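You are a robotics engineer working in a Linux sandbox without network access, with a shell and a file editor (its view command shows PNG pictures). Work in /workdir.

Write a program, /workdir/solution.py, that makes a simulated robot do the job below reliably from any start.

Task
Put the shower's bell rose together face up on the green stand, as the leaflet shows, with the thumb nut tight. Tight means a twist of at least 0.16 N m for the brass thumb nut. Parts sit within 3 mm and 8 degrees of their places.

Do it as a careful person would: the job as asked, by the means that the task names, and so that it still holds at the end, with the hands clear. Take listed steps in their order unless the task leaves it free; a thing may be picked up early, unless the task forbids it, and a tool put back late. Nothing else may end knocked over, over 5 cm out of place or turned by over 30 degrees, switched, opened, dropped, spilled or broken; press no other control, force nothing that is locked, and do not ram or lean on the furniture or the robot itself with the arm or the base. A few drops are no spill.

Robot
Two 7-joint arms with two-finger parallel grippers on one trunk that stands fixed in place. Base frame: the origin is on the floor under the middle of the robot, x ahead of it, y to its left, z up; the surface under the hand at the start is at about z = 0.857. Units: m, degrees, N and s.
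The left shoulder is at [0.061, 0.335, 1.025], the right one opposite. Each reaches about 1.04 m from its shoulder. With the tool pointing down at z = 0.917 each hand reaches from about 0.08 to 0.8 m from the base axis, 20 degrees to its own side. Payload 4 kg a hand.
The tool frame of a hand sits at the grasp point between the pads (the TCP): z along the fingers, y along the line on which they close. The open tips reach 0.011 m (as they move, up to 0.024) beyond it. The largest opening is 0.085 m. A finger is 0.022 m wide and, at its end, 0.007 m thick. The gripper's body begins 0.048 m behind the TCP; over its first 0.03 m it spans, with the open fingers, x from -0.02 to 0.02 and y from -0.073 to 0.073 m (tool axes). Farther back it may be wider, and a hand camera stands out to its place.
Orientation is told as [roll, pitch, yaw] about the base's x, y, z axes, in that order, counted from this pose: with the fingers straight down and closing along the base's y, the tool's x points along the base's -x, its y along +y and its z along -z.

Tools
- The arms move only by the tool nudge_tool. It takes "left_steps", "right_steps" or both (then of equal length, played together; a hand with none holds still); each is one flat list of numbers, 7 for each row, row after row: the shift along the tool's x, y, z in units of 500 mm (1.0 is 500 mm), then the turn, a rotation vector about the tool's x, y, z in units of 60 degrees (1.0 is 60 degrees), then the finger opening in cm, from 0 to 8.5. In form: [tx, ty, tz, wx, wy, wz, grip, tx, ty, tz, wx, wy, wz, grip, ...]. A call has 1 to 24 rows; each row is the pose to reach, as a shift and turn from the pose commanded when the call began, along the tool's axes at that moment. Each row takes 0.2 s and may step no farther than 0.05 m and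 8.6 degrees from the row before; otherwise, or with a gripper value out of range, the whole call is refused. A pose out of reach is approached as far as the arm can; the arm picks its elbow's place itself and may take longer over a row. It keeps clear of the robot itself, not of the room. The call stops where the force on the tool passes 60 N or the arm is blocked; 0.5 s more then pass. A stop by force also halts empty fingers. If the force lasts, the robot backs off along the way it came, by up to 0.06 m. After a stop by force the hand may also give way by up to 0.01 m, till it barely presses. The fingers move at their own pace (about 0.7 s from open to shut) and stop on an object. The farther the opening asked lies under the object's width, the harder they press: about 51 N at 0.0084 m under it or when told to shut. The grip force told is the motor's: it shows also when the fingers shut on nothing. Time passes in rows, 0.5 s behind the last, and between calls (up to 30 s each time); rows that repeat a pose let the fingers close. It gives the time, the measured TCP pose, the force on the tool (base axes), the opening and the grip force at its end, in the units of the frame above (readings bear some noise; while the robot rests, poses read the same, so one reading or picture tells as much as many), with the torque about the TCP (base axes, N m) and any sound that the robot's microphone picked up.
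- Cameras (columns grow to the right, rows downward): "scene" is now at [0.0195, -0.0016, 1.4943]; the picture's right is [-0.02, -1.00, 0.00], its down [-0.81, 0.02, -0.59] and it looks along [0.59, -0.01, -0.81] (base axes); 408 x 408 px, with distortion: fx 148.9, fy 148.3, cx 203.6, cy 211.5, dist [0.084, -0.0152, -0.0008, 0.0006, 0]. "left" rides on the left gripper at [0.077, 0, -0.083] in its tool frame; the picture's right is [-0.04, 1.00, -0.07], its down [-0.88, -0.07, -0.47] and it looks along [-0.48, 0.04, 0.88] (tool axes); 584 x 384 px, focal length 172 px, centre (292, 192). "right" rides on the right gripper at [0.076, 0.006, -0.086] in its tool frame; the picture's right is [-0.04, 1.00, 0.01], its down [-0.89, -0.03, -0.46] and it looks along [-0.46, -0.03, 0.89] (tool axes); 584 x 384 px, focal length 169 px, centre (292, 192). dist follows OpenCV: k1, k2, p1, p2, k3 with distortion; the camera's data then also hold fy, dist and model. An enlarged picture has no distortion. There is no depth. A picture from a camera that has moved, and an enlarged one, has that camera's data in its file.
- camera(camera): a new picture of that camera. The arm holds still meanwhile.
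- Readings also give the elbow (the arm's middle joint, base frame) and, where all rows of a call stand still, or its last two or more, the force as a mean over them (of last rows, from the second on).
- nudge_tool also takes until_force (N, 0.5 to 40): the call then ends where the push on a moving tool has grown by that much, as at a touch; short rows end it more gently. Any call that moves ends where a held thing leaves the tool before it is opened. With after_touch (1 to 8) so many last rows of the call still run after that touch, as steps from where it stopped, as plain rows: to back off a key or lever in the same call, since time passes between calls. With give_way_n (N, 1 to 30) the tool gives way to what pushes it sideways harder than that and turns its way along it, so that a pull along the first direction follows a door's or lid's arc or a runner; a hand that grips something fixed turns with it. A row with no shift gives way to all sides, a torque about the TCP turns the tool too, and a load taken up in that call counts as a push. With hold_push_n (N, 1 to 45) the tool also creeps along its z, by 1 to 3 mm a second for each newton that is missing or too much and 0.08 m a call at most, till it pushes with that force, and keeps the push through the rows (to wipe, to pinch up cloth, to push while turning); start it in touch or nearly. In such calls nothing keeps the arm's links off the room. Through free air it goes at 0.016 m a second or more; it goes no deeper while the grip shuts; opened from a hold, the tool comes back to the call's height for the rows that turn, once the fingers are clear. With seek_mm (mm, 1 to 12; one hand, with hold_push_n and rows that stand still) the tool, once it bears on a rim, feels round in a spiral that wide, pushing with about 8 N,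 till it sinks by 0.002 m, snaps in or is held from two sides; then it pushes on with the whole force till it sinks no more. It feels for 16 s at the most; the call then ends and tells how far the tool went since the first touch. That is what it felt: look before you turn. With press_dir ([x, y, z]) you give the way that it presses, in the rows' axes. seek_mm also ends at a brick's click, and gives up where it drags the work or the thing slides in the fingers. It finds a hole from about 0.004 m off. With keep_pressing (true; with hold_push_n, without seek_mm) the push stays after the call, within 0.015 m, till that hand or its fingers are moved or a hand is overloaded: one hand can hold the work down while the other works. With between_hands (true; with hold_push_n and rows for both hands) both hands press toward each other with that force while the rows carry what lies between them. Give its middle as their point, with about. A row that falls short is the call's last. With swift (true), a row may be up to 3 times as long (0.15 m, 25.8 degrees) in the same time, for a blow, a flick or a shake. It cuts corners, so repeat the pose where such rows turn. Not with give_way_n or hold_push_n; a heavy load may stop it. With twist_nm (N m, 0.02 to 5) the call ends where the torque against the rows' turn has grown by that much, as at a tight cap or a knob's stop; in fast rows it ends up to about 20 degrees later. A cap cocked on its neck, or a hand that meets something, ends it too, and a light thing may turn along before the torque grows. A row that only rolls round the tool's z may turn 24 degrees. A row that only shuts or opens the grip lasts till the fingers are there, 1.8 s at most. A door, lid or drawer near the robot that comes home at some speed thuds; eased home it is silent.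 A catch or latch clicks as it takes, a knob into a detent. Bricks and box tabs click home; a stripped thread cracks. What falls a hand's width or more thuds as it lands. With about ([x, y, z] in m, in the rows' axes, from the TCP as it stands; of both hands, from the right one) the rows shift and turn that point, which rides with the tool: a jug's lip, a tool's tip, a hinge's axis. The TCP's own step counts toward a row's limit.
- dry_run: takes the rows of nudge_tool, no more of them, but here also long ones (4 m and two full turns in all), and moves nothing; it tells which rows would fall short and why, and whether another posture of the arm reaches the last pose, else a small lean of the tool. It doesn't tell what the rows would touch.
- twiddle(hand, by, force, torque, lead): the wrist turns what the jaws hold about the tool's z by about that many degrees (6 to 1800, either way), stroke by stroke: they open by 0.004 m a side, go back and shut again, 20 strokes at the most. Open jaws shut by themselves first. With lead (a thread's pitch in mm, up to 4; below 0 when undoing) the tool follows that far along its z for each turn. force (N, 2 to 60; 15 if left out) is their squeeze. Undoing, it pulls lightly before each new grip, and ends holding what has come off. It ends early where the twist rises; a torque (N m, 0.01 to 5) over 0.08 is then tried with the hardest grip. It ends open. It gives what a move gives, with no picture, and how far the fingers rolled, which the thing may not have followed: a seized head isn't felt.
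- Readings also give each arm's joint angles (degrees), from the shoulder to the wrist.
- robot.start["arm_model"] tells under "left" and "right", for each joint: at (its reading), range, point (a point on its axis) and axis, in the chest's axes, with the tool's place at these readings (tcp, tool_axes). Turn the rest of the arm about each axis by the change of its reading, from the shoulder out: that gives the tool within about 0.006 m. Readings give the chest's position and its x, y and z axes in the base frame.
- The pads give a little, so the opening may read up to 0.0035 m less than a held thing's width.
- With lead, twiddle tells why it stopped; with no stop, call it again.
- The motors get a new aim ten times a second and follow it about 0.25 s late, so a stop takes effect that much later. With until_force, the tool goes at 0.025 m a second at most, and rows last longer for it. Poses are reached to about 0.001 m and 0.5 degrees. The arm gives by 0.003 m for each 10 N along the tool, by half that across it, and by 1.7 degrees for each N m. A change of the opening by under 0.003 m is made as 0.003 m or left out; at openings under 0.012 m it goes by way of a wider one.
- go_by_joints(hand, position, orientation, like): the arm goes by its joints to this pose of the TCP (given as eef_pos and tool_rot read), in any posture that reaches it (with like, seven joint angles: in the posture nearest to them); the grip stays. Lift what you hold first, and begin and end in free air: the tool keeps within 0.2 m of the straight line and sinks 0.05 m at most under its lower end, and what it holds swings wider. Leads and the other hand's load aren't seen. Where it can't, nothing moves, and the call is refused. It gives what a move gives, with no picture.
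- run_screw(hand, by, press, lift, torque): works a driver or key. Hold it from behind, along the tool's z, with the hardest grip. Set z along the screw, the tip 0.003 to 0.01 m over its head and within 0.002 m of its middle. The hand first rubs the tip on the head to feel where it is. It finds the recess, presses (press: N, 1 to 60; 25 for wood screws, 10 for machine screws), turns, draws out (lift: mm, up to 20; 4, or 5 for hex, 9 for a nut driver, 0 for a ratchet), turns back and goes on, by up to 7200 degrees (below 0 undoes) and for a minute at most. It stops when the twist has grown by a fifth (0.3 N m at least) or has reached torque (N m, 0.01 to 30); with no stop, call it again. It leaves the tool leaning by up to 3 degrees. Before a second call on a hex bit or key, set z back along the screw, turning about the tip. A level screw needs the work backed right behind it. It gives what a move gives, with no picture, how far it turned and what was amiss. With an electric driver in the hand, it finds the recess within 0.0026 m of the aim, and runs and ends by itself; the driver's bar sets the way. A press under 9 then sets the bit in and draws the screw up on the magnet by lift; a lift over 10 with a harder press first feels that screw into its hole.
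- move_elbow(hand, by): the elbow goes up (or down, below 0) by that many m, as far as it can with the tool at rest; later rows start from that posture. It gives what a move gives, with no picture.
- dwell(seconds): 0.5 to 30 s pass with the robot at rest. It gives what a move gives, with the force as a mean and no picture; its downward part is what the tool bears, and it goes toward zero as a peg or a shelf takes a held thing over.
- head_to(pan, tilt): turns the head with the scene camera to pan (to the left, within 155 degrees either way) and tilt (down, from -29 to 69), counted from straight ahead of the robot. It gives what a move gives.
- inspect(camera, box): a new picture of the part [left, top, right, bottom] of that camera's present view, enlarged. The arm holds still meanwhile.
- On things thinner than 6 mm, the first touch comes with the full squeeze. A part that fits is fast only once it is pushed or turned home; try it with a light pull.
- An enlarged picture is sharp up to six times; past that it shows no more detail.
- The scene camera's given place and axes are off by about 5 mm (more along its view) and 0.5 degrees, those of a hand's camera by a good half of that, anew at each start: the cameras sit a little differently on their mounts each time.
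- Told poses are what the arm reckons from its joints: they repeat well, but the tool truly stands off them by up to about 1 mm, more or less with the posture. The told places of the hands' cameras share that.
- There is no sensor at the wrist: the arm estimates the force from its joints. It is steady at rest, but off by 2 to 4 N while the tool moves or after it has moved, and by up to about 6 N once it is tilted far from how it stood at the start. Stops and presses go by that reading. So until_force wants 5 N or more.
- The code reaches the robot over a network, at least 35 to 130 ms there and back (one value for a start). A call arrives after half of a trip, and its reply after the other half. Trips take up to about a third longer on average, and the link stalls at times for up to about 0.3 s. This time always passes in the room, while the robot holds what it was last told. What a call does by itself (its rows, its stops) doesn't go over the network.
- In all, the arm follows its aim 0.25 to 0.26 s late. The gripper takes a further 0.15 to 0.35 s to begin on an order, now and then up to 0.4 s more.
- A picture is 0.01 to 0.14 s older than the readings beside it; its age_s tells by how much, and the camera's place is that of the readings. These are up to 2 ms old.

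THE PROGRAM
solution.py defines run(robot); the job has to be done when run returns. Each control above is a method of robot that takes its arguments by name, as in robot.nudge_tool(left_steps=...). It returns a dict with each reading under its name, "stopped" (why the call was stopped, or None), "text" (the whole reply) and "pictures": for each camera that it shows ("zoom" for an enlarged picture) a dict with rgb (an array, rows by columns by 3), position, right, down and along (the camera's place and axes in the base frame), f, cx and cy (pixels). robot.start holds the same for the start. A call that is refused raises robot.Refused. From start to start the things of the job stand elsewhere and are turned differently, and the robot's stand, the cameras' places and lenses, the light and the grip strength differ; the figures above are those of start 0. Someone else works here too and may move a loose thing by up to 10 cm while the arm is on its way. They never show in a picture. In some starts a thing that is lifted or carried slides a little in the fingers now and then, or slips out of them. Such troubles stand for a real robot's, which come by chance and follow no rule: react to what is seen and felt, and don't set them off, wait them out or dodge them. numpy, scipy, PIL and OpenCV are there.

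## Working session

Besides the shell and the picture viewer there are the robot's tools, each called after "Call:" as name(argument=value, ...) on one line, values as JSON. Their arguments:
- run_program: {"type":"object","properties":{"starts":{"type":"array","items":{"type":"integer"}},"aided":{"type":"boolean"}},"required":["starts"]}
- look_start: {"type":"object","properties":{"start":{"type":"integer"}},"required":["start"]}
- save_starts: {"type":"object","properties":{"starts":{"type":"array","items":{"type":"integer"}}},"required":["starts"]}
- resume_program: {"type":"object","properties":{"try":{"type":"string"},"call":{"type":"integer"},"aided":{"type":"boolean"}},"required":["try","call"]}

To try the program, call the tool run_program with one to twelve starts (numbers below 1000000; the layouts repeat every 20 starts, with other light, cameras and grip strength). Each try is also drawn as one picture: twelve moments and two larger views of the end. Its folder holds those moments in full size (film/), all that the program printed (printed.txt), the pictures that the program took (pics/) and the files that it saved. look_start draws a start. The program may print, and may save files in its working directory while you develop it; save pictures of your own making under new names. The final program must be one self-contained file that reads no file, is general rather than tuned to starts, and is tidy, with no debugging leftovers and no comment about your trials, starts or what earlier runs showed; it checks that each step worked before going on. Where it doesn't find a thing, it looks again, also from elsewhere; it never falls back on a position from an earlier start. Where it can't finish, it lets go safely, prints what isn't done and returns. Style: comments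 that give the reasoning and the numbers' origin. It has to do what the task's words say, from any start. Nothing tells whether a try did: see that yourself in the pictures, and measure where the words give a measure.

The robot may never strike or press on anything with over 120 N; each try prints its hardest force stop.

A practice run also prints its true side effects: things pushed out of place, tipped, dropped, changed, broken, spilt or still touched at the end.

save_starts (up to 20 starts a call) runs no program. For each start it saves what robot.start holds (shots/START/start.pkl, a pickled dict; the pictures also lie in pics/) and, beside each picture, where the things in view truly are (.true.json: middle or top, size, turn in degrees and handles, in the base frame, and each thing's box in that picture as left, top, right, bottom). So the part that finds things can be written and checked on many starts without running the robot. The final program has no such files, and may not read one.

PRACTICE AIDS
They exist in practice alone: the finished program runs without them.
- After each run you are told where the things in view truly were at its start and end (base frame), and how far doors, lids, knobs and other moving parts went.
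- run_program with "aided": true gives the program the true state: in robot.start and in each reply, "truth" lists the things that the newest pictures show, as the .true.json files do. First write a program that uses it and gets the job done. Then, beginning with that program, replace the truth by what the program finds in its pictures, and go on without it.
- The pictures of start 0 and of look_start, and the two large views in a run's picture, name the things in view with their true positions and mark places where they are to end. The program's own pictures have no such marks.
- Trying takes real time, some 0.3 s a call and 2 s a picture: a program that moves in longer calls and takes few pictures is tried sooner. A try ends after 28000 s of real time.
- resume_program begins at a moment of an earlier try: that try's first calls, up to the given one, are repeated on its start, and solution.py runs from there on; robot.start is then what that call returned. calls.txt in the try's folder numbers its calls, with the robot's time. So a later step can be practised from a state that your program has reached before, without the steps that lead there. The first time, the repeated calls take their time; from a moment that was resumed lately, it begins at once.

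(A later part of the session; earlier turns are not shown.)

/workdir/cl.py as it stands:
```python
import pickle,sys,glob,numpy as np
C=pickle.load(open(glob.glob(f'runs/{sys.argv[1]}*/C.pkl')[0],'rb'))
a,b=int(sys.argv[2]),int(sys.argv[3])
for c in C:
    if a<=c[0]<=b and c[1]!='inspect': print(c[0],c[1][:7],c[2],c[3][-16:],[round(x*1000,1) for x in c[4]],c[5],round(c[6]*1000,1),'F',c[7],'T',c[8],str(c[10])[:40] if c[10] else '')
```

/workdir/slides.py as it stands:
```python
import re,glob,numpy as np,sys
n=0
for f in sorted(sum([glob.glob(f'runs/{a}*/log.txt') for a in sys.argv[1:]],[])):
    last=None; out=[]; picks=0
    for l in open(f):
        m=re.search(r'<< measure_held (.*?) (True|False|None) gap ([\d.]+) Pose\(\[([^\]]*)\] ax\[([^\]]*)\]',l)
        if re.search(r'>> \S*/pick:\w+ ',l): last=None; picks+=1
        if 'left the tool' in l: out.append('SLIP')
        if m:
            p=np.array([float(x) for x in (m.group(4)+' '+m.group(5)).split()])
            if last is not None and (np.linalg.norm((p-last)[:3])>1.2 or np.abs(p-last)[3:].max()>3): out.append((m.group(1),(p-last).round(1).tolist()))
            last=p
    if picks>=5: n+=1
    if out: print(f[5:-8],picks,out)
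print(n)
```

Call:
run_program(starts=[66,67,68,69,70,71,72,73,74,75], aided=true)

```text
start 66: the program ran to its end; ended at 619 s after 340 calls; force stops 0; side effects: none; picture: runs/034_start66/film.png
truly, at the start (base frame, m): green holding stand middle [0.402, -0.298, 0.882], turned -63.0 degrees; chrome bell middle [0.375, -0.109, 0.912], turned 7.0 degrees; green flow limiter middle [0.292, -0.092, 0.877], turned -128.0 degrees; yellow grit screen middle [0.3, 0.002, 0.876], turned -166.0 degrees; white spreader disc middle [0.298, 0.063, 0.879], turned 95.0 degrees; black rubber gasket middle [0.364, -0.021, 0.875], turned -54.0 degrees; grey nozzle plate middle [0.393, 0.061, 0.876], turned -96.0 degrees; brass thumb nut middle [0.29, -0.041, 0.879], turned 23.0 degrees; mini shower gel bottle flip top middle [0.5, -0.335, 0.94], turned to -0.0 degrees (shut 0.0, open 150.0); mini shower gel bottle flip top middle [0.498, -0.384, 0.94], turned to -0.0 degrees (shut 0.0, open 150.0); mini shower gel bottle flip top middle [0.5, -0.434, 0.94], turned to -0.0 degrees (shut 0.0, open 150.0); mini shower gel bottle middle [0.501, -0.335, 0.9], turned -90.0 degrees; mini shower gel bottle middle [0.499, -0.384, 0.9], turned -90.0 degrees; blue parts board middle [0.336, -0.018, 0.872], turned -91.0 degrees; mini shower gel bottle middle [0.501, -0.434, 0.9], turned -90.0 degrees; empty soap pack middle [0.53, -0.262, 0.887], turned -70.0 degrees
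truly, at the end (base frame, m): green holding stand middle [0.402, -0.298, 0.882], turned -63.0 degrees; chrome bell middle [0.402, -0.298, 0.926], turned -4.0 degrees; green flow limiter middle [0.402, -0.298, 0.919], turned -144.0 degrees; yellow grit screen middle [0.401, -0.298, 0.928], turned -169.0 degrees; white spreader disc middle [0.401, -0.298, 0.94], turned 90.0 degrees; black rubber gasket middle [0.401, -0.299, 0.945], turned -49.0 degrees; grey nozzle plate middle [0.401, -0.298, 0.953], turned -29.0 degrees; brass thumb nut middle [0.402, -0.298, 0.965], turned -25.0 degrees; mini shower gel bottle flip top middle [0.5, -0.335, 0.94], turned to -0.0 degrees (shut 0.0, open 150.0); mini shower gel bottle flip top middle [0.498, -0.384, 0.94], turned to -0.0 degrees (shut 0.0, open 150.0); mini shower gel bottle middle [0.501, -0.335, 0.9], turned -90.0 degrees; mini shower gel bottle flip top middle [0.5, -0.434, 0.94], turned to -0.0 degrees (shut 0.0, open 150.0); mini shower gel bottle middle [0.499, -0.384, 0.9], turned -90.0 degrees; empty soap pack middle [0.53, -0.262, 0.887], turned -70.0 degrees; mini shower gel bottle middle [0.501, -0.434, 0.9], turned -90.0 degrees; teal guest towel middle [0.521, 0.565, 1.298], its own corners [[0.549, 0.425, 1.178], [0.536, 0.681, 1.186], [0.509, 0.698, 1.179], [0.503, 0.442, 1.188]], 14% lying open
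truly, parts that move: mini shower gel bottle flip top turns from 0 (shut) to 150 (open) degrees: -0 at the start, -0 to -0 on the way, -0 at the end; mini shower gel bottle flip top turns from 0 (shut) to 150 (open) degrees: -0 at the start, -0 to -0 on the way, -0 at the end; mini shower gel bottle flip top turns from 0 (shut) to 150 (open) degrees: -0 at the start, -0 to -0 on the way, -0 at the end; mini shower gel bottle flip top turns from 0 (shut) to 150 (open) degrees: -0 at the start, -0 to -0 on the way, -0 at the end; left top bench drawer slides from 0 (shut) to 400 (open) mm: 0 at the start, 0 to 0 on the way, 0 at the end
 617.1 #339 Done.

start 67: the program ran to its end; ended at 691 s after 372 calls; force stops 0; side effects: none; picture: runs/034_start67/film.png
truly, at the start (base frame, m): green holding stand middle [0.376, -0.271, 0.876], turned -44.0 degrees; chrome bell middle [0.339, -0.066, 0.906], turned -43.0 degrees; green flow limiter middle [0.26, -0.046, 0.871], turned -92.0 degrees; yellow grit screen middle [0.258, 0.047, 0.87], turned 96.0 degrees; white spreader disc middle [0.264, 0.115, 0.873], turned 163.0 degrees; black rubber gasket middle [0.323, 0.134, 0.869], turned -43.0 degrees; grey nozzle plate middle [0.344, 0.019, 0.87], turned -179.0 degrees; brass thumb nut middle [0.245, 0.001, 0.874], turned 1.0 degrees; mini shower gel bottle flip top middle [0.5, -0.334, 0.934], turned to -0.0 degrees (shut 0.0, open 150.0); mini shower gel bottle flip top middle [0.497, -0.285, 0.934], turned to -0.0 degrees (shut 0.0, open 150.0); mini shower gel bottle flip top middle [0.508, -0.384, 0.934], turned to -0.0 degrees (shut 0.0, open 150.0); empty bulb box middle [0.539, 0.177, 0.938], turned -92.0 degrees; mini shower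 gel bottle middle [0.501, -0.334, 0.894], turned -83.0 degrees; mini shower gel bottle middle [0.498, -0.285, 0.894], turned -83.0 degrees; comb middle [0.53, 0.04, 0.863], turned 110.0 degrees; mini shower gel bottle middle [0.508, -0.384, 0.894], turned -83.0 degrees
truly, at the end (base frame, m): green holding stand middle [0.376, -0.271, 0.876], turned -44.0 degrees; chrome bell middle [0.376, -0.271, 0.92], turned -46.0 degrees; green flow limiter middle [0.376, -0.271, 0.913], turned -86.0 degrees; yellow grit screen middle [0.377, -0.271, 0.922], turned 86.0 degrees; white spreader disc middle [0.377, -0.271, 0.934], turned -161.0 degrees; black rubber gasket middle [0.375, -0.271, 0.939], turned -46.0 degrees; grey nozzle plate middle [0.377, -0.271, 0.947], turned -126.0 degrees; brass thumb nut middle [0.376, -0.271, 0.959], turned -54.0 degrees; mini shower gel bottle flip top middle [0.497, -0.285, 0.934], turned to -0.0 degrees (shut 0.0, open 150.0); mini shower gel bottle flip top middle [0.5, -0.334, 0.934], turned to -0.0 degrees (shut 0.0, open 150.0); mini shower gel bottle middle [0.498, -0.285, 0.894], turned -83.0 degrees; mini shower gel bottle flip top middle [0.508, -0.384, 0.934], turned to -0.0 degrees (shut 0.0, open 150.0); mini shower gel bottle middle [0.501, -0.334, 0.894], turned -83.0 degrees; mini shower gel bottle middle [0.508, -0.384, 0.894], turned -83.0 degrees; empty soap pack middle [0.518, -0.209, 0.881], turned -63.0 degrees; nail brush middle [0.477, -0.115, 0.875], turned 92.0 degrees
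truly, parts that move: mini shower gel bottle flip top turns from 0 (shut) to 150 (open) degrees: -0 at the start, -0 to -0 on the way, -0 at the end; mini shower gel bottle flip top turns from 0 (shut) to 150 (open) degrees: -0 at the start, -0 to -0 on the way, -0 at the end; mini shower gel bottle flip top turns from 0 (shut) to 150 (open) degrees: -0 at the start, -0 to -0 on the way, -0 at the end; left top bench drawer slides from 0 (shut) to 400 (open) mm: 0 at the start, 0 to 0 on the way, 0 at the end; mini shower gel bottle flip top turns from 0 (shut) to 150 (open) degrees: -0 at the start, -0 to -0 on the way, -0 at the end
 689.9 #371 Done.

start 68: the program ran to its end; ended at 696 s after 371 calls; force stops 0; side effects: none; picture: runs/034_start68/film.png
truly, at the start (base frame, m): green holding stand middle [0.328, -0.305, 0.885], turned 4.0 degrees; chrome bell middle [0.354, -0.122, 0.915], turned -134.0 degrees; green flow limiter middle [0.263, -0.111, 0.88], turned -140.0 degrees; yellow grit screen middle [0.274, 0.01, 0.879], turned -19.0 degrees; white spreader disc middle [0.286, 0.058, 0.882], turned -86.0 degrees; black rubber gasket middle [0.338, -0.018, 0.878], turned 4.0 degrees; grey nozzle plate middle [0.374, 0.041, 0.879], turned 80.0 degrees; brass thumb nut middle [0.266, -0.031, 0.883], turned 143.0 degrees; empty bulb box middle [0.598, 0.085, 0.947], turned -105.0 degrees; comb middle [0.469, 0.02, 0.872], turned 86.0 degrees; mini shower gel bottle flip top middle [0.456, -0.357, 0.943], turned to -0.0 degrees (shut 0.0, open 150.0); mini shower gel bottle flip top middle [0.448, -0.406, 0.943], turned to -0.0 degrees (shut 0.0, open 150.0); blue parts board middle [0.321, -0.029, 0.875], turned -95.0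 degrees; mini shower gel bottle flip top middle [0.444, -0.456, 0.943], turned to -0.0 degrees (shut 0.0, open 150.0); mini shower gel bottle middle [0.456, -0.357, 0.903], turned -96.0 degrees; nail brush middle [0.474, -0.187, 0.884], turned 79.0 degrees
truly, at the end (base frame, m): green holding stand middle [0.328, -0.305, 0.885], turned 4.0 degrees; chrome bell middle [0.329, -0.305, 0.929], turned -117.0 degrees; green flow limiter middle [0.328, -0.306, 0.922], turned -88.0 degrees; yellow grit screen middle [0.329, -0.306, 0.931], turned -19.0 degrees; white spreader disc middle [0.329, -0.305, 0.943], turned -90.0 degrees; black rubber gasket middle [0.328, -0.305, 0.948], turned 4.0 degrees; grey nozzle plate middle [0.329, -0.305, 0.956], turned 26.0 degrees; brass thumb nut middle [0.329, -0.305, 0.968], turned 31.0 degrees; mini shower gel bottle flip top middle [0.456, -0.357, 0.943], turned to -0.0 degrees (shut 0.0, open 150.0); mini shower gel bottle flip top middle [0.448, -0.406, 0.943], turned to -0.0 degrees (shut 0.0, open 150.0); mini shower gel bottle middle [0.456, -0.357, 0.903], turned -96.0 degrees; mini shower gel bottle flip top middle [0.444, -0.456, 0.943], turned to -0.0 degrees (shut 0.0, open 150.0); mini shower gel bottle middle [0.449, -0.406, 0.903], turned -96.0 degrees; mini shower gel bottle middle [0.445, -0.456, 0.903], turned -96.0 degrees; empty soap pack middle [0.493, -0.288, 0.89], turned -76.0 degrees; nail brush middle [0.474, -0.187, 0.884], turned 79.0 degrees
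truly, parts that move: mini shower gel bottle flip top turns from 0 (shut) to 150 (open) degrees: -0 at the start, -0 to -0 on the way, -0 at the end; mini shower gel bottle flip top turns from 0 (shut) to 150 (open) degrees: -0 at the start, -0 to -0 on the way, -0 at the end; mini shower gel bottle flip top turns from 0 (shut) to 150 (open) degrees: -0 at the start, -0 to -0 on the way, -0 at the end; left top bench drawer slides from 0 (shut) to 400 (open) mm: 0 at the start, 0 to 0 on the way, 0 at the end; mini shower gel bottle flip top turns from 0 (shut) to 150 (open) degrees: -0 at the start, -0 to -0 on the way, -0 at the end
 691.6 #370 Done.

start 69: the program ran to its end; ended at 731 s after 374 calls; force stops 0; side effects: none; picture: runs/034_start69/film.png
truly, at the start (base frame, m): green holding stand middle [0.378, -0.326, 0.871], turned -81.0 degrees; chrome bell middle [0.437, -0.086, 0.901], turned -16.0 degrees; green flow limiter middle [0.335, -0.12, 0.866], turned 133.0 degrees; yellow grit screen middle [0.333, 0.011, 0.866], turned 121.0 degrees; white spreader disc middle [0.325, 0.067, 0.869], turned 154.0 degrees; black rubber gasket middle [0.4, -0.01, 0.865], turned -94.0 degrees; grey nozzle plate middle [0.407, 0.071, 0.866], turned 171.0 degrees; brass thumb nut middle [0.326, -0.046, 0.869], turned -128.0 degrees; empty bulb box middle [0.627, 0.14, 0.933], turned -98.0 degrees; comb middle [0.578, 0.007, 0.858], turned 80.0 degrees; blue parts board middle [0.38, -0.006, 0.861], turned -79.0 degrees; nail brush middle [0.537, -0.145, 0.87], turned 86.0 degrees; mini shower gel bottle flip top middle [0.538, -0.365, 0.93], turned to -0.0 degrees (shut 0.0, open 150.0); mini shower gel bottle flip top middle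 [0.54, -0.316, 0.93], turned to -0.0 degrees (shut 0.0, open 150.0); empty soap pack middle [0.569, -0.242, 0.877], turned -69.0 degrees; mini shower gel bottle flip top middle [0.54, -0.415, 0.93], turned to -0.0 degrees (shut 0.0, open 150.0)
truly, at the end (base frame, m): green holding stand middle [0.319, -0.317, 0.871], turned -84.0 degrees; chrome bell middle [0.319, -0.316, 0.915], turned -23.0 degrees; green flow limiter middle [0.32, -0.316, 0.908], turned 169.0 degrees; yellow grit screen middle [0.319, -0.317, 0.918], turned 125.0 degrees; white spreader disc middle [0.32, -0.317, 0.93], turned 147.0 degrees; black rubber gasket middle [0.32, -0.317, 0.935], turned -96.0 degrees; grey nozzle plate middle [0.319, -0.317, 0.942], turned -163.0 degrees; brass thumb nut middle [0.319, -0.316, 0.955], turned -121.0 degrees; mini shower gel bottle flip top middle [0.54, -0.316, 0.93], turned to -0.0 degrees (shut 0.0, open 150.0); mini shower gel bottle flip top middle [0.538, -0.365, 0.93], turned to -0.0 degrees (shut 0.0, open 150.0); mini shower gel bottle flip top middle [0.54, -0.415, 0.93], turned to -0.0 degrees (shut 0.0, open 150.0); mini shower gel bottle middle [0.54, -0.316, 0.89], turned -89.0 degrees; teal guest towel middle [0.551, 0.584, 1.287], its own corners [[0.581, 0.445, 1.168], [0.565, 0.7, 1.176], [0.538, 0.717, 1.168], [0.534, 0.461, 1.178]], 14% lying open; mini shower gel bottle middle [0.539, -0.365, 0.89], turned -89.0 degrees; mini shower gel bottle middle [0.541, -0.415, 0.89], turned -89.0 degrees; empty soap pack middle [0.569, -0.242, 0.877], turned -69.0 degrees
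truly, parts that move: mini shower gel bottle flip top turns from 0 (shut) to 150 (open) degrees: -0 at the start, -0 to -0 on the way, -0 at the end; mini shower gel bottle flip top turns from 0 (shut) to 150 (open) degrees: -0 at the start, -0 to -0 on the way, -0 at the end; mini shower gel bottle flip top turns from 0 (shut) to 150 (open) degrees: -0 at the start, -0 to -0 on the way, -0 at the end; left top bench drawer slides from 0 (shut) to 400 (open) mm: 0 at the start, 0 to 0 on the way, 0 at the end; mini shower gel bottle flip top turns from 0 (shut) to 150 (open) degrees: -0 at the start, -0 to -0 on the way, -0 at the end
 729.6 #373 Done.

start 70: the program ran to its end; ended at 692 s after 348 calls; force stops 0; side effects: none; picture: runs/034_start70/film.png
truly, at the start (base frame, m): green holding stand middle [0.434, -0.217, 0.88], turned 89.0 degrees; chrome bell middle [0.46, -0.057, 0.91], turned -162.0 degrees; green flow limiter middle [0.367, -0.05, 0.875], turned -23.0 degrees; yellow grit screen middle [0.359, 0.034, 0.874], turned 90.0 degrees; white spreader disc middle [0.358, 0.14, 0.877], turned -137.0 degrees; black rubber gasket middle [0.433, 0.121, 0.873], turned -19.0 degrees; grey nozzle plate middle [0.428, 0.045, 0.874], turned -21.0 degrees; brass thumb nut middle [0.365, -0.004, 0.877], turned 22.0 degrees; blue parts board middle [0.412, 0.03, 0.87], turned -85.0 degrees; empty bulb box middle [0.675, 0.186, 0.942], turned -96.0 degrees; comb middle [0.643, 0.012, 0.867], turned 110.0 degrees; nail brush middle [0.595, -0.102, 0.879], turned 88.0 degrees; mini shower gel bottle flip top middle [0.605, -0.273, 0.938], turned to -0.0 degrees (shut 0.0, open 150.0); mini shower gel bottle flip top middle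 [0.605, -0.322, 0.938], turned to -0.0 degrees (shut 0.0, open 150.0); mini shower gel bottle middle [0.605, -0.273, 0.898], turned -87.0 degrees; mini shower gel bottle flip top middle [0.609, -0.372, 0.938], turned to -0.0 degrees (shut 0.0, open 150.0)
truly, at the end (base frame, m): green holding stand middle [0.434, -0.217, 0.88], turned 88.0 degrees; chrome bell middle [0.434, -0.217, 0.924], turned -153.0 degrees; green flow limiter middle [0.435, -0.217, 0.917], turned -13.0 degrees; yellow grit screen middle [0.435, -0.217, 0.926], turned 39.0 degrees; white spreader disc middle [0.434, -0.217, 0.938], turned -143.0 degrees; black rubber gasket middle [0.434, -0.217, 0.943], turned -22.0 degrees; grey nozzle plate middle [0.434, -0.216, 0.951], turned -25.0 degrees; brass thumb nut middle [0.434, -0.217, 0.963], turned 16.0 degrees; mini shower gel bottle flip top middle [0.605, -0.273, 0.938], turned to -0.0 degrees (shut 0.0, open 150.0); mini shower gel bottle flip top middle [0.605, -0.322, 0.938], turned to -0.0 degrees (shut 0.0, open 150.0); mini shower gel bottle middle [0.605, -0.273, 0.898], turned -87.0 degrees; mini shower gel bottle middle [0.606, -0.322, 0.898], turned -87.0 degrees; mini shower gel bottle flip top middle [0.609, -0.372, 0.938], turned to -0.0 degrees (shut 0.0, open 150.0); nail brush middle [0.595, -0.102, 0.879], turned 88.0 degrees; empty soap pack middle [0.631, -0.198, 0.885], turned -67.0 degrees; mini shower gel bottle middle [0.61, -0.372, 0.898], turned -87.0 degrees
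truly, parts that move: mini shower gel bottle flip top turns from 0 (shut) to 150 (open) degrees: -0 at the start, -0 to -0 on the way, -0 at the end; mini shower gel bottle flip top turns from 0 (shut) to 150 (open) degrees: -0 at the start, -0 to -0 on the way, -0 at the end; mini shower gel bottle flip top turns from 0 (shut) to 150 (open) degrees: -0 at the start, -0 to -0 on the way, -0 at the end; mini shower gel bottle flip top turns from 0 (shut) to 150 (open) degrees: -0 at the start, -0 to -0 on the way, -0 at the end; left top bench drawer slides from 0 (shut) to 400 (open) mm: 0 at the start, 0 to 0 on the way, 0 at the end
 686.8 #347 Done.

start 71: the program ran to its end; ended at 631 s after 324 calls; force stops 0; side effects: none; picture: runs/034_start71/film.png
truly, at the start (base frame, m): green holding stand middle [0.408, -0.188, 0.867], turned 26.0 degrees; chrome bell middle [0.411, -0.023, 0.897], turned 168.0 degrees; green flow limiter middle [0.328, 0.006, 0.862], turned -66.0 degrees; yellow grit screen middle [0.362, 0.109, 0.862], turned 155.0 degrees; white spreader disc middle [0.37, 0.194, 0.865], turned -50.0 degrees; black rubber gasket middle [0.431, 0.056, 0.861], turned -85.0 degrees; grey nozzle plate middle [0.455, 0.141, 0.862], turned -147.0 degrees; brass thumb nut middle [0.335, 0.067, 0.865], turned -84.0 degrees; mini shower gel bottle flip top middle [0.534, -0.227, 0.926], turned to -0.0 degrees (shut 0.0, open 150.0); mini shower gel bottle flip top middle [0.53, -0.276, 0.926], turned to -0.0 degrees (shut 0.0, open 150.0); mini shower gel bottle flip top middle [0.529, -0.326, 0.926], turned to -0.0 degrees (shut 0.0, open 150.0); mini shower gel bottle middle [0.535, -0.227, 0.886], turned -93.0 degrees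; mini shower gel bottle middle [0.531, -0.276, 0.886], turned -93.0 degrees; blue parts board middle [0.388, 0.073, 0.857], turned -100.0 degrees; mini shower gel bottle middle [0.53, -0.326, 0.886], turned -93.0 degrees; empty soap pack middle [0.568, -0.155, 0.873], turned -73.0 degrees
truly, at the end (base frame, m): green holding stand middle [0.408, -0.188, 0.867], turned 26.0 degrees; chrome bell middle [0.408, -0.188, 0.912], turned 143.0 degrees; green flow limiter middle [0.408, -0.189, 0.904], turned -69.0 degrees; yellow grit screen middle [0.407, -0.188, 0.914], turned 145.0 degrees; white spreader disc middle [0.408, -0.188, 0.926], turned -52.0 degrees; black rubber gasket middle [0.407, -0.188, 0.931], turned -83.0 degrees; grey nozzle plate middle [0.407, -0.188, 0.939], turned 152.0 degrees; brass thumb nut middle [0.408, -0.188, 0.951], turned -128.0 degrees; mini shower gel bottle flip top middle [0.534, -0.227, 0.926], turned to -0.0 degrees (shut 0.0, open 150.0); mini shower gel bottle flip top middle [0.53, -0.276, 0.926], turned to -0.0 degrees (shut 0.0, open 150.0); mini shower gel bottle middle [0.535, -0.227, 0.886], turned -93.0 degrees; mini shower gel bottle flip top middle [0.529, -0.326, 0.926], turned to -0.0 degrees (shut 0.0, open 150.0); mini shower gel bottle middle [0.531, -0.276, 0.886], turned -93.0 degrees; mini shower gel bottle middle [0.53, -0.326, 0.886], turned -93.0 degrees; empty soap pack middle [0.568, -0.155, 0.873], turned -73.0 degrees; nail brush middle [0.543, -0.056, 0.866], turned 82.0 degrees
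truly, parts that move: mini shower gel bottle flip top turns from 0 (shut) to 150 (open) degrees: -0 at the start, -0 to -0 on the way, -0 at the end; mini shower gel bottle flip top turns from 0 (shut) to 150 (open) degrees: -0 at the start, -0 to -0 on the way, -0 at the end; mini shower gel bottle flip top turns from 0 (shut) to 150 (open) degrees: -0 at the start, -0 to -0 on the way, -0 at the end; left top bench drawer slides from 0 (shut) to 400 (open) mm: 0 at the start, 0 to 0 on the way, 0 at the end; mini shower gel bottle flip top turns from 0 (shut) to 150 (open) degrees: -0 at the start, -0 to -0 on the way, -0 at the end; left second bench drawer slides from 0 (shut) to 400 (open) mm: 0 at the start, 0 to 0 on the way, 0 at the end
 627.2 #323 Done.

start 72: the program ran to its end; ended at 698 s after 386 calls; force stops 0; side effects: none; picture: runs/034_start72/film.png
truly, at the start (base frame, m): green holding stand middle [0.442, -0.253, 0.882], turned 51.0 degrees; chrome bell middle [0.48, -0.076, 0.912], turned -3.0 degrees; green flow limiter middle [0.375, -0.079, 0.877], turned -87.0 degrees; yellow grit screen middle [0.4, 0.038, 0.877], turned -36.0 degrees; white spreader disc middle [0.41, 0.108, 0.88], turned 95.0 degrees; black rubber gasket middle [0.478, 0.016, 0.876], turned -100.0 degrees; grey nozzle plate middle [0.485, 0.087, 0.877], turned 163.0 degrees; brass thumb nut middle [0.382, -0.016, 0.88], turned 61.0 degrees; blue parts board middle [0.44, 0.014, 0.872], turned -90.0 degrees; empty bulb box middle [0.69, 0.152, 0.944], turned -101.0 degrees; comb middle [0.61, 0.041, 0.869], turned 100.0 degrees; nail brush middle [0.587, -0.128, 0.881], turned 83.0 degrees; mini shower gel bottle flip top middle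 [0.582, -0.3, 0.941], turned to -0.0 degrees (shut 0.0, open 150.0); mini shower gel bottle flip top middle [0.579, -0.349, 0.941], turned to -0.0 degrees (shut 0.0, open 150.0); mini shower gel bottle middle [0.583, -0.3, 0.901], turned -92.0 degrees; mini shower gel bottle flip top middle [0.579, -0.399, 0.941], turned to -0.0 degrees (shut 0.0, open 150.0)
truly, at the end (base frame, m): green holding stand middle [0.442, -0.253, 0.882], turned 51.0 degrees; chrome bell middle [0.442, -0.253, 0.927], turned -10.0 degrees; green flow limiter middle [0.442, -0.253, 0.919], turned 180.0 degrees; yellow grit screen middle [0.442, -0.253, 0.929], turned 4.0 degrees; white spreader disc middle [0.441, -0.254, 0.941], turned 91.0 degrees; black rubber gasket middle [0.442, -0.254, 0.946], turned -63.0 degrees; grey nozzle plate middle [0.441, -0.253, 0.954], turned -142.0 degrees; brass thumb nut middle [0.442, -0.253, 0.966], turned 80.0 degrees; mini shower gel bottle flip top middle [0.582, -0.3, 0.941], turned to -0.0 degrees (shut 0.0, open 150.0); mini shower gel bottle flip top middle [0.579, -0.349, 0.941], turned to -0.0 degrees (shut 0.0, open 150.0); mini shower gel bottle middle [0.583, -0.3, 0.901], turned -92.0 degrees; mini shower gel bottle flip top middle [0.579, -0.399, 0.941], turned to -0.0 degrees (shut 0.0, open 150.0); mini shower gel bottle middle [0.58, -0.349, 0.901], turned -92.0 degrees; mini shower gel bottle middle [0.58, -0.399, 0.901], turned -92.0 degrees; empty soap pack middle [0.615, -0.227, 0.888], turned -72.0 degrees; nail brush middle [0.587, -0.128, 0.881], turned 83.0 degrees
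truly, parts that move: mini shower gel bottle flip top turns from 0 (shut) to 150 (open) degrees: -0 at the start, -0 to -0 on the way, -0 at the end; mini shower gel bottle flip top turns from 0 (shut) to 150 (open) degrees: -0 at the start, -0 to -0 on the way, -0 at the end; mini shower gel bottle flip top turns from 0 (shut) to 150 (open) degrees: -0 at the start, -0 to -0 on the way, -0 at the end; mini shower gel bottle flip top turns from 0 (shut) to 150 (open) degrees: -0 at the start, -0 to -0 on the way, -0 at the end; left top bench drawer slides from 0 (shut) to 400 (open) mm: 0 at the start, 0 to 0 on the way, 0 at the end
 279.4 #215 The gasket: it lies badly in the fingers.
 692.8 #385 Done.

start 73: the program ran to its end; ended at 639 s after 348 calls; force stops 0; side effects: none; picture: runs/034_start73/film.png
truly, at the start (base frame, m): green holding stand middle [0.438, -0.231, 0.885], turned -174.0 degrees; chrome bell middle [0.488, -0.072, 0.915], turned -122.0 degrees; green flow limiter middle [0.382, -0.084, 0.88], turned 106.0 degrees; yellow grit screen middle [0.402, 0.072, 0.879], turned 152.0 degrees; white spreader disc middle [0.425, 0.116, 0.882], turned 17.0 degrees; black rubber gasket middle [0.494, 0.096, 0.878], turned 111.0 degrees; grey nozzle plate middle [0.488, 0.013, 0.879], turned 53.0 degrees; brass thumb nut middle [0.393, -0.018, 0.882], turned -130.0 degrees; blue parts board middle [0.461, 0.023, 0.875], turned -98.0 degrees; mini shower gel bottle flip top middle [0.605, -0.267, 0.943], turned to -0.0 degrees (shut 0.0, open 150.0); mini shower gel bottle flip top middle [0.602, -0.316, 0.943], turned to -0.0 degrees (shut 0.0, open 150.0); mini shower gel bottle flip top middle [0.604, -0.366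, 0.943], turned to -0.0 degrees (shut 0.0, open 150.0); mini shower gel bottle middle [0.605, -0.267, 0.903], turned -90.0 degrees; mini shower gel bottle middle [0.603, -0.316, 0.903], turned -90.0 degrees; comb middle [0.619, 0.064, 0.872], turned 94.0 degrees; mini shower gel bottle middle [0.605, -0.366, 0.903], turned -90.0 degrees
truly, at the end (base frame, m): green holding stand middle [0.438, -0.231, 0.885], turned -175.0 degrees; chrome bell middle [0.438, -0.231, 0.929], turned -115.0 degrees; green flow limiter middle [0.438, -0.232, 0.922], turned 30.0 degrees; yellow grit screen middle [0.438, -0.232, 0.931], turned -137.0 degrees; white spreader disc middle [0.438, -0.232, 0.943], turned -29.0 degrees; black rubber gasket middle [0.438, -0.231, 0.948], turned 111.0 degrees; grey nozzle plate middle [0.438, -0.231, 0.956], turned 54.0 degrees; brass thumb nut middle [0.438, -0.231, 0.968], turned 115.0 degrees; mini shower gel bottle flip top middle [0.605, -0.267, 0.943], turned to -0.0 degrees (shut 0.0, open 150.0); mini shower gel bottle flip top middle [0.602, -0.316, 0.943], turned to -0.0 degrees (shut 0.0, open 150.0); mini shower gel bottle middle [0.605, -0.267, 0.903], turned -90.0 degrees; mini shower gel bottle flip top middle [0.604, -0.366, 0.943], turned to -0.0 degrees (shut 0.0, open 150.0); mini shower gel bottle middle [0.603, -0.316, 0.903], turned -90.0 degrees; mini shower gel bottle middle [0.605, -0.366, 0.903], turned -90.0 degrees; empty soap pack middle [0.635, -0.194, 0.89], turned -70.0 degrees; nail brush middle [0.624, -0.085, 0.884], turned 60.0 degrees
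truly, parts that move: mini shower gel bottle flip top turns from 0 (shut) to 150 (open) degrees: -0 at the start, -0 to -0 on the way, -0 at the end; mini shower gel bottle flip top turns from 0 (shut) to 150 (open) degrees: -0 at the start, -0 to -0 on the way, -0 at the end; mini shower gel bottle flip top turns from 0 (shut) to 150 (open) degrees: -0 at the start, -0 to -0 on the way, -0 at the end; left top bench drawer slides from 0 (shut) to 400 (open) mm: 0 at the start, 0 to 0 on the way, 0 at the end; mini shower gel bottle flip top turns from 0 (shut) to 150 (open) degrees: -0 at the start, -0 to -0 on the way, -0 at the end
 637.2 #347 Done.

start 74: the program ran to its end; ended at 657 s after 325 calls; force stops 0; side effects: none; picture: runs/034_start74/film.png
truly, at the start (base frame, m): green holding stand middle [0.398, -0.261, 0.879], turned -167.0 degrees; chrome bell middle [0.447, -0.044, 0.909], turned -17.0 degrees; green flow limiter middle [0.338, -0.044, 0.874], turned -120.0 degrees; yellow grit screen middle [0.331, 0.073, 0.874], turned 90.0 degrees; white spreader disc middle [0.371, 0.166, 0.877], turned 98.0 degrees; black rubber gasket middle [0.422, 0.055, 0.873], turned -121.0 degrees; grey nozzle plate middle [0.451, 0.139, 0.874], turned 119.0 degrees; brass thumb nut middle [0.371, 0.016, 0.877], turned -54.0 degrees; mini shower gel bottle flip top middle [0.577, -0.28, 0.938], turned to -0.0 degrees (shut 0.0, open 150.0); mini shower gel bottle flip top middle [0.576, -0.329, 0.938], turned to -0.0 degrees (shut 0.0, open 150.0); mini shower gel bottle flip top middle [0.578, -0.379, 0.938], turned to -0.0 degrees (shut 0.0, open 150.0); mini shower gel bottle middle [0.578, -0.28, 0.898], turned -89.0 degrees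; blue parts board middle [0.405, 0.045, 0.869], turned -89.0 degrees; mini shower gel bottle middle [0.577, -0.329, 0.898], turned -89.0 degrees; mini shower gel bottle middle [0.579, -0.379, 0.898], turned -89.0 degrees; empty soap pack middle [0.607, -0.206, 0.885], turned -69.0 degrees
truly, at the end (base frame, m): green holding stand middle [0.398, -0.261, 0.879], turned -167.0 degrees; chrome bell middle [0.398, -0.261, 0.924], turned -48.0 degrees; green flow limiter middle [0.399, -0.26, 0.916], turned -29.0 degrees; yellow grit screen middle [0.399, -0.261, 0.926], turned 180.0 degrees; white spreader disc middle [0.398, -0.26, 0.938], turned 98.0 degrees; black rubber gasket middle [0.399, -0.261, 0.943], turned -119.0 degrees; grey nozzle plate middle [0.399, -0.26, 0.951], turned 175.0 degrees; brass thumb nut middle [0.398, -0.261, 0.963], turned -68.0 degrees; mini shower gel bottle flip top middle [0.577, -0.28, 0.938], turned to -0.0 degrees (shut 0.0, open 150.0); mini shower gel bottle flip top middle [0.576, -0.329, 0.938], turned to -0.0 degrees (shut 0.0, open 150.0); mini shower gel bottle middle [0.578, -0.28, 0.898], turned -89.0 degrees; mini shower gel bottle flip top middle [0.578, -0.379, 0.938], turned to -0.0 degrees (shut 0.0, open 150.0); mini shower gel bottle middle [0.577, -0.329, 0.898], turned -89.0 degrees; mini shower gel bottle middle [0.579, -0.379, 0.898], turned -89.0 degrees; empty soap pack middle [0.607, -0.206, 0.885], turned -69.0 degrees; nail brush middle [0.575, -0.109, 0.878], turned 86.0 degrees
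truly, parts that move: mini shower gel bottle flip top turns from 0 (shut) to 150 (open) degrees: -0 at the start, -0 to -0 on the way, -0 at the end; mini shower gel bottle flip top turns from 0 (shut) to 150 (open) degrees: -0 at the start, -0 to -0 on the way, -0 at the end; mini shower gel bottle flip top turns from 0 (shut) to 150 (open) degrees: -0 at the start, -0 to -0 on the way, -0 at the end; mini shower gel bottle flip top turns from 0 (shut) to 150 (open) degrees: -0 at the start, -0 to -0 on the way, -0 at the end; left top bench drawer slides from 0 (shut) to 400 (open) mm: 0 at the start, 0 to 0 on the way, 0 at the end
 652.8 #324 Done.

start 75: the program ran to its end; ended at 193 s after 100 calls; force stops 0; side effects: none; picture: runs/034_start75/film.png
truly, at the start (base frame, m): green holding stand middle [0.343, -0.211, 0.879], turned 165.0 degrees; chrome bell middle [0.353, -0.066, 0.909], turned -86.0 degrees; green flow limiter middle [0.27, -0.077, 0.874], turned 134.0 degrees; yellow grit screen middle [0.283, 0.061, 0.873], turned 0.0 degrees; white spreader disc middle [0.291, 0.154, 0.876], turned -98.0 degrees; black rubber gasket middle [0.379, 0.122, 0.872], turned 157.0 degrees; grey nozzle plate middle [0.343, 0.029, 0.873], turned -37.0 degrees; brass thumb nut middle [0.28, 0.014, 0.877], turned -128.0 degrees; mini shower gel bottle flip top middle [0.454, -0.283, 0.937], turned to -0.0 degrees (shut 0.0, open 150.0); mini shower gel bottle flip top middle [0.446, -0.331, 0.937], turned to -0.0 degrees (shut 0.0, open 150.0); mini shower gel bottle flip top middle [0.442, -0.381, 0.937], turned to -0.0 degrees (shut 0.0, open 150.0); mini shower gel bottle middle [0.455, -0.283, 0.897], turned -96.0 degrees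; mini shower gel bottle middle [0.447, -0.331, 0.897], turned -96.0 degrees; blue parts board middle [0.322, 0.028, 0.869], turned -95.0 degrees; mini shower gel bottle middle [0.443, -0.381, 0.897], turned -96.0 degrees; empty soap pack middle [0.492, -0.213, 0.884], turned -76.0 degrees
truly, at the end (base frame, m): green holding stand middle [0.343, -0.211, 0.879], turned 165.0 degrees; chrome bell middle [0.394, -0.142, 0.89], turned -163.0 degrees; green flow limiter middle [0.27, -0.077, 0.874], turned 134.0 degrees; yellow grit screen middle [0.283, 0.061, 0.873], turned 0.0 degrees; white spreader disc middle [0.291, 0.154, 0.876], turned -98.0 degrees; black rubber gasket middle [0.379, 0.122, 0.872], turned 157.0 degrees; grey nozzle plate middle [0.343, 0.029, 0.873], turned -37.0 degrees; brass thumb nut middle [0.28, 0.014, 0.877], turned -128.0 degrees; mini shower gel bottle flip top middle [0.454, -0.283, 0.937], turned to -0.0 degrees (shut 0.0, open 150.0); mini shower gel bottle flip top middle [0.446, -0.331, 0.937], turned to -0.0 degrees (shut 0.0, open 150.0); mini shower gel bottle flip top middle [0.442, -0.381, 0.937], turned to -0.0 degrees (shut 0.0, open 150.0); mini shower gel bottle middle [0.455, -0.283, 0.897], turned -96.0 degrees; mini shower gel bottle middle [0.447, -0.331, 0.897], turned -96.0 degrees; mini shower gel bottle middle [0.443, -0.381, 0.897], turned -96.0 degrees; empty soap pack middle [0.492, -0.213, 0.884], turned -76.0 degrees; nail brush middle [0.473, -0.113, 0.878], turned 79.0 degrees
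truly, parts that move: mini shower gel bottle flip top turns from 0 (shut) to 150 (open) degrees: -0 at the start, -0 to -0 on the way, -0 at the end; mini shower gel bottle flip top turns from 0 (shut) to 150 (open) degrees: -0 at the start, -0 to -0 on the way, -0 at the end; mini shower gel bottle flip top turns from 0 (shut) to 150 (open) degrees: -0 at the start, -0 to -0 on the way, -0 at the end; left top bench drawer slides from 0 (shut) to 400 (open) mm: 0 at the start, 0 to 0 on the way, 0 at the end; mini shower gel bottle flip top turns from 0 (shut) to 150 (open) degrees: -0 at the start, -0 to -0 on the way, -0 at the end
  91.6 #58 The bell: it slipped out of the fingers.
 181.2 #100 Stopped: I cannot find the bell lying right side up. Not done: mounting the bell, mounting the flow limiter, mounting the grit screen, mounting the
```

```bash
cd /workdir; python3 slides.py 034; grep -h "seated" runs/034*/log.txt | grep gasket | cut -c1-150; grep -A12 ">> /pick:bell " runs/034_start75/log.txt | cut -c1-170 | tail -9;  grep -B1 -A6 "left the tool" runs/034_start75/log.txt | cut -c1-200; python3 cl.py 034_start75 52 60; grep -B5 "lies badly" runs/034_start72/log.txt | cut -c1-170; grep -h "rec .* nut" runs/034_start7[0-4]/log.txt | cut -c1-150 | tail -16
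```

```text
034_start67 7 [('bell', [-0.9, 0.2, 2.5, 0.0, 0.0]), ('thumb nut', [0.8, -0.3, -0.1, -3.5, 0.3])]
034_start68 7 [('spreader disc', [0.1, 0.3, -4.7, 0.0, 0.0])]
034_start72 8 [('bell', [0.4, -0.7, 2.7, 3.3, 0.5]), ('bell', [-1.6, 0.2, 1.0, 0.0, 0.0]), ('bell', [2.4, 0.2, 0.2, -3.6, -0.3]), ('gasket', [2.4, -1.9, -2.1, -2.4, 6.3]), ('gasket', [-2.3, 1.8, 4.4, 2.2, -1.3])]
034_start73 7 [('spreader disc', [0.4, -0.2, -4.4, 0.0, 0.0])]
034_start75 1 ['SLIP']
9
 280.0 #220       rec v62 gasket Pose([ 400.8 -298.9  941.9] ax[-0.2  0.1] q0.91) TRUE [401, -299] z[942, 949] yaw-51 tilt0 seated [-0.7 -0.5 -0.4]
 315.9 #228       rec v59 gasket Pose([ 374.2 -270.7  936.7] ax[ 4.2 -0.6] q0.84) TRUE [375, -271] z[935, 947] yaw-45 tilt4 seated [-1.5 -0.   0.3]
 332.8 #238       rec v61 gasket Pose([ 374.8 -270.6  935.4] ax[0.3 0.1] q0.88) TRUE [375, -271] z[936, 943] yaw-45 tilt0 seated [-0.9  0.  -1. ]
 321.7 #240       rec v60 gasket Pose([ 327.5 -304.2  946.8] ax[ 1.6 -3.5] q0.70) TRUE [328, -305] z[944, 956] yaw2 tilt4 seated [-0.7  0.7  1.2]
 342.7 #251       rec v62 gasket Pose([ 327.7 -305.1  945. ] ax[0.1 0.2] q0.83) TRUE [328, -305] z[945, 952] yaw2 tilt0 seated [-0.5 -0.3 -0.6]
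 345.5 #243       rec v72 gasket Pose([ 318.  -316.1  932.6] ax[ 3.8 -1.2] q0.88) TRUE [318, -316] z[930, 942] yaw-93 tilt4 seated [-1.  -0.3  0.6]
 357.5 #253       rec v74 gasket Pose([ 319.4 -316.1  931.8] ax[ 0.2 -0.4] q0.74) TRUE [319, -316] z[931, 938] yaw-93 tilt0 seated [ 0.4 -0.3 -0.2]
 321.5 #226       rec v59 gasket Pose([ 434.9 -217.3  939.4] ax[0.8 0.6] q0.60) TRUE [434, -217] z[940, 947] yaw-18 tilt0 seated [ 0.1 -0.1 -0.8]
 272.3 #202       rec v60 gasket Pose([ 407.5 -186.9  927.1] ax[ 0.1 -0.3] q0.70) TRUE [407, -188] z[928, 935] yaw-82 tilt0 seated [-0.2  0.2 -0.6]
 342.0 #267       rec v76 gasket Pose([ 442.2 -253.1  942.1] ax[0.1 0.2] q0.79) TRUE [442, -253] z[943, 950] yaw-65 tilt0 seated [-0.5 -0.1 -1.1]
 295.1 #228       rec v60 gasket Pose([ 437.5 -231.1  944.7] ax[0.5 0.6] q0.76) TRUE [437, -231] z[945, 952] yaw111 tilt0 seated [-0.8  0.  -0.7]
 294.1 #201       rec v59 gasket Pose([ 398.6 -261.8  936.5] ax[0.1 0.2] q0.86) TRUE [398, -260] z[940, 947] yaw-121 tilt0 seated [-0.3  1.  -0.7]
  80.1 #49       rec v16 bell Pose([353.3 -65.7 869.3] ax[0.  0.1] q0.98) TRUE [353, -66] z[869, 949] yaw-86 tilt0
  90.1 #56 >> /pick:bell/measure_held:bell joints [ 53.  17.  15. 104.  -5.  60.  54.]
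  90.1 #57       search v17 bell r 10 [(0.64, '[353.3 -65.  895. ]'), (0.49, '[353.3 -62.1 895. ]')]
  90.1 #57       rec v17 bell Pose([353.5 -65.3 894.9] ax[ 0.2 -0. ] q0.86) TRUE [354, -66] z[894, 974] yaw-86 tilt0
  90.1 #57 << measure_held bell False gap 58.8 Pose([ 0.4 -0.5 67. ] ax[0.1 0.2] q0.88) 
  90.1 #57 << pick bell None gap 58.8  
  90.1 #57 >> /put:bell joints [ 53.  17.  15. 104.  -5.  60.  54.]
  90.1 #57 >> /put:bell/carry joints [ 53.  17.  15. 104.  -5.  60.  54.]
  91.6 #58 !! nudge_tool  ['stopped in row 2 (right hand): the held thing left the tool; the commanded pose is now the measured one'] [0.3507, -0.1129, 0.9821]
  90.1 #57 >> /put:bell/carry joints [ 53.  17.  15. 104.  -5.  60.  54.]
  91.6 #58 !! nudge_tool  ['stopped in row 2 (right hand): the held thing left the tool; the commanded pose is now the measured one'] [0.3507, -0.1129, 0.9821]
  91.6 #58 The bell: it slipped out of the fingers.
  91.6 #58 >> /let_go:bell joints [ 50.  11.  16. 107.  -4.  62.  58.]
  93.9 #60 << let_go bell None gap 0.0  
  93.9 #60 >> /find:bell joints [ 50.  10.  16. 104.  -3.  66.  57.]
  96.8 #64       rec v19 bell None TRUE [394, -142] z[848, 933] yaw-163 tilt78 
 103.7 #66       search v20 bell r 140 [(0.21, '[ 450.1 -182.9  865.9]'), (0.17, '[417.  -85.2 865.9]')]
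52 nudge_t 83.2 /pick:bell [353.4, -65.1, 958.0] [0.2, 0.1, -89.8] 70.4 F [-0.6, -0.9, 1.1] T [0.03, -0.17, 0.14] 
53 nudge_t 84.2 /pick:bell [353.4, -65.2, 958.0] [0.2, 0.2, -89.8] 70.4 F [-0.6, -0.7, 0.9] T [0.02, -0.17, 0.12] 
54 nudge_t 87.0 /pick:bell [354.0, -65.6, 936.2] [0.2, 0.2, -89.8] 70.4 F [1.6, -0.1, 1.8] T [-0.05, 0.22, 0.07] 
55 nudge_t 88.8 /pick:bell [353.9, -65.6, 936.2] [0.2, 0.1, -89.8] 58.8 F [1.3, 0.4, 2.2] T [-0.1, 0.19, 0.06] 
56 nudge_t 90.1 /pick:bell [353.9, -65.8, 961.9] [0.2, 0.2, -89.8] 58.8 F [0.7, 0.3, -1.6] T [-0.05, 0.07, 0.01] 
58 nudge_t 91.6 /put:bell/carry [350.7, -112.9, 982.1] [0.3, 0.4, -89.9] 47.6 F [-0.4, -1.0, 1.1] T [0.19, -0.05, 0.0] stopped in row 2 (right hand): the held 
59 nudge_t 92.9 /let_go:bell [350.4, -112.5, 982.0] [0.2, 0.4, -89.8] 0.0 F [1.1, -0.6, 0.6] T [0.17, 0.22, -0.05] 
60 nudge_t 93.9 /let_go:bell [350.9, -113.0, 1003.4] [0.2, 0.0, -89.8] 0.0 F [1.0, 1.0, 0.0] T [-0.19, -0.01, 0.0] 
 268.9 #206       search v58 gasket r 5 [(0.57, '[478.8  15.9 872.2]'), (0.49, '[478.8  17.2 872.2]')]
 268.9 #206       rec v58 gasket Pose([478.2  16.4 872.3] ax[0.  0.2] q0.82) TRUE [478, 16] z[872, 879] yaw-100 tilt0
 279.4 #214 >> /pick:gasket/measure_held:gasket joints [ 53.  36.  20.  81. -13.  65.  59.]
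 279.4 #215       search v59 gasket r 10 [(0.08, '[480.6  25.1 897.4]'), (0.06, '[480.6  22.4 897.4]')]
 279.4 #215       rec v59 gasket None TRUE [431, 17] z[898, 905] yaw-88 tilt0
 279.4 #215 The gasket: it lies badly in the fingers.
 613.6 #361       rec v96 nut Pose([ 442.2 -253.7  958.3] ax[ 0.1 -0. ] q0.78) TRUE [442, -254] z[958, 974] yaw148 tilt0 
 692.8 #385       rec v98 nut Pose([ 441.6 -253.8  958. ] ax[2.  1.9] q0.69) TRUE [442, -253] z[958, 974] yaw80 tilt0 seated [-0.6 -0.1 -1.2]
 338.2 #260       rec v71 nut Pose([392.6 -17.7 874.4] ax[-0.1 -0. ] q1.00) TRUE [393, -18] z[875, 890] yaw-130 tilt0 
 344.3 #264       rec v73 nut Pose([393.1 -17.5 874.2] ax[-0.1  0.1] q0.97) TRUE [393, -18] z[875, 890] yaw-130 tilt0
 351.3 #269       rec v74 nut Pose([393.7 -17.3 899.8] ax[0.  0.5] q0.94) TRUE [393, -17] z[900, 916] yaw-130 tilt0
 357.7 #275       rec v76 nut Pose([ 438.4 -231.5  975.8] ax[0.2 0.2] q0.89) TRUE [438, -231] z[976, 992] yaw165 tilt0
 556.2 #317       rec v78 nut Pose([ 438.4 -231.2  961.1] ax[-0.4 -0.7] q0.94) TRUE [438, -232] z[961, 976] yaw-169 tilt0 seated [ 0.2 -0.1 -0.3]
 559.0 #321       rec v80 nut Pose([ 438.2 -231.7  960.8] ax[0.5 0.3] q0.87) TRUE [438, -232] z[961, 976] yaw-169 tilt0 
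 637.2 #347       rec v82 nut Pose([ 438.6 -231.4  960.7] ax[-0.  -0.1] q0.92) TRUE [438, -231] z[960, 976] yaw115 tilt0 seated [ 0.4  0.3 -0.7]
 343.8 #236       rec v70 nut Pose([371.9  13.1 865.6] ax[2.2 3.3] q0.73) TRUE [370, 16] z[869, 885] yaw-54 tilt0 
 351.3 #240       rec v72 nut Pose([372.6  13.6 866.2] ax[-0.2  0. ] q1.00) TRUE [370, 16] z[869, 885] yaw-54 tilt0
 359.3 #246       rec v73 nut Pose([372.2  13.7 891.4] ax[0.1 0.1] q0.93) TRUE [370, 16] z[895, 910] yaw-54 tilt0
 365.7 #252       rec v75 nut Pose([ 399.  -262.4  967.6] ax[ 0.2 -0.5] q0.90) TRUE [399, -261] z[970, 986] yaw-20 tilt0
 565.1 #294       rec v77 nut Pose([ 398.7 -262.   952.1] ax[ 0.1 -0.4] q0.93) TRUE [398, -261] z[955, 971] yaw7 tilt0 seated [-0.3  0.8 -1.1]
 568.1 #298       rec v79 nut Pose([ 397.9 -263.1  951.4] ax[2.2 2.2] q0.64) TRUE [398, -261] z[955, 971] yaw7 tilt0 
 652.8 #324       rec v81 nut Pose([ 398.7 -262.   952.5] ax[ 1.1 -0.3] q0.77) TRUE [398, -261] z[955, 971] yaw-68 tilt0 seated [ 0.8  1.2 -0.7]
```

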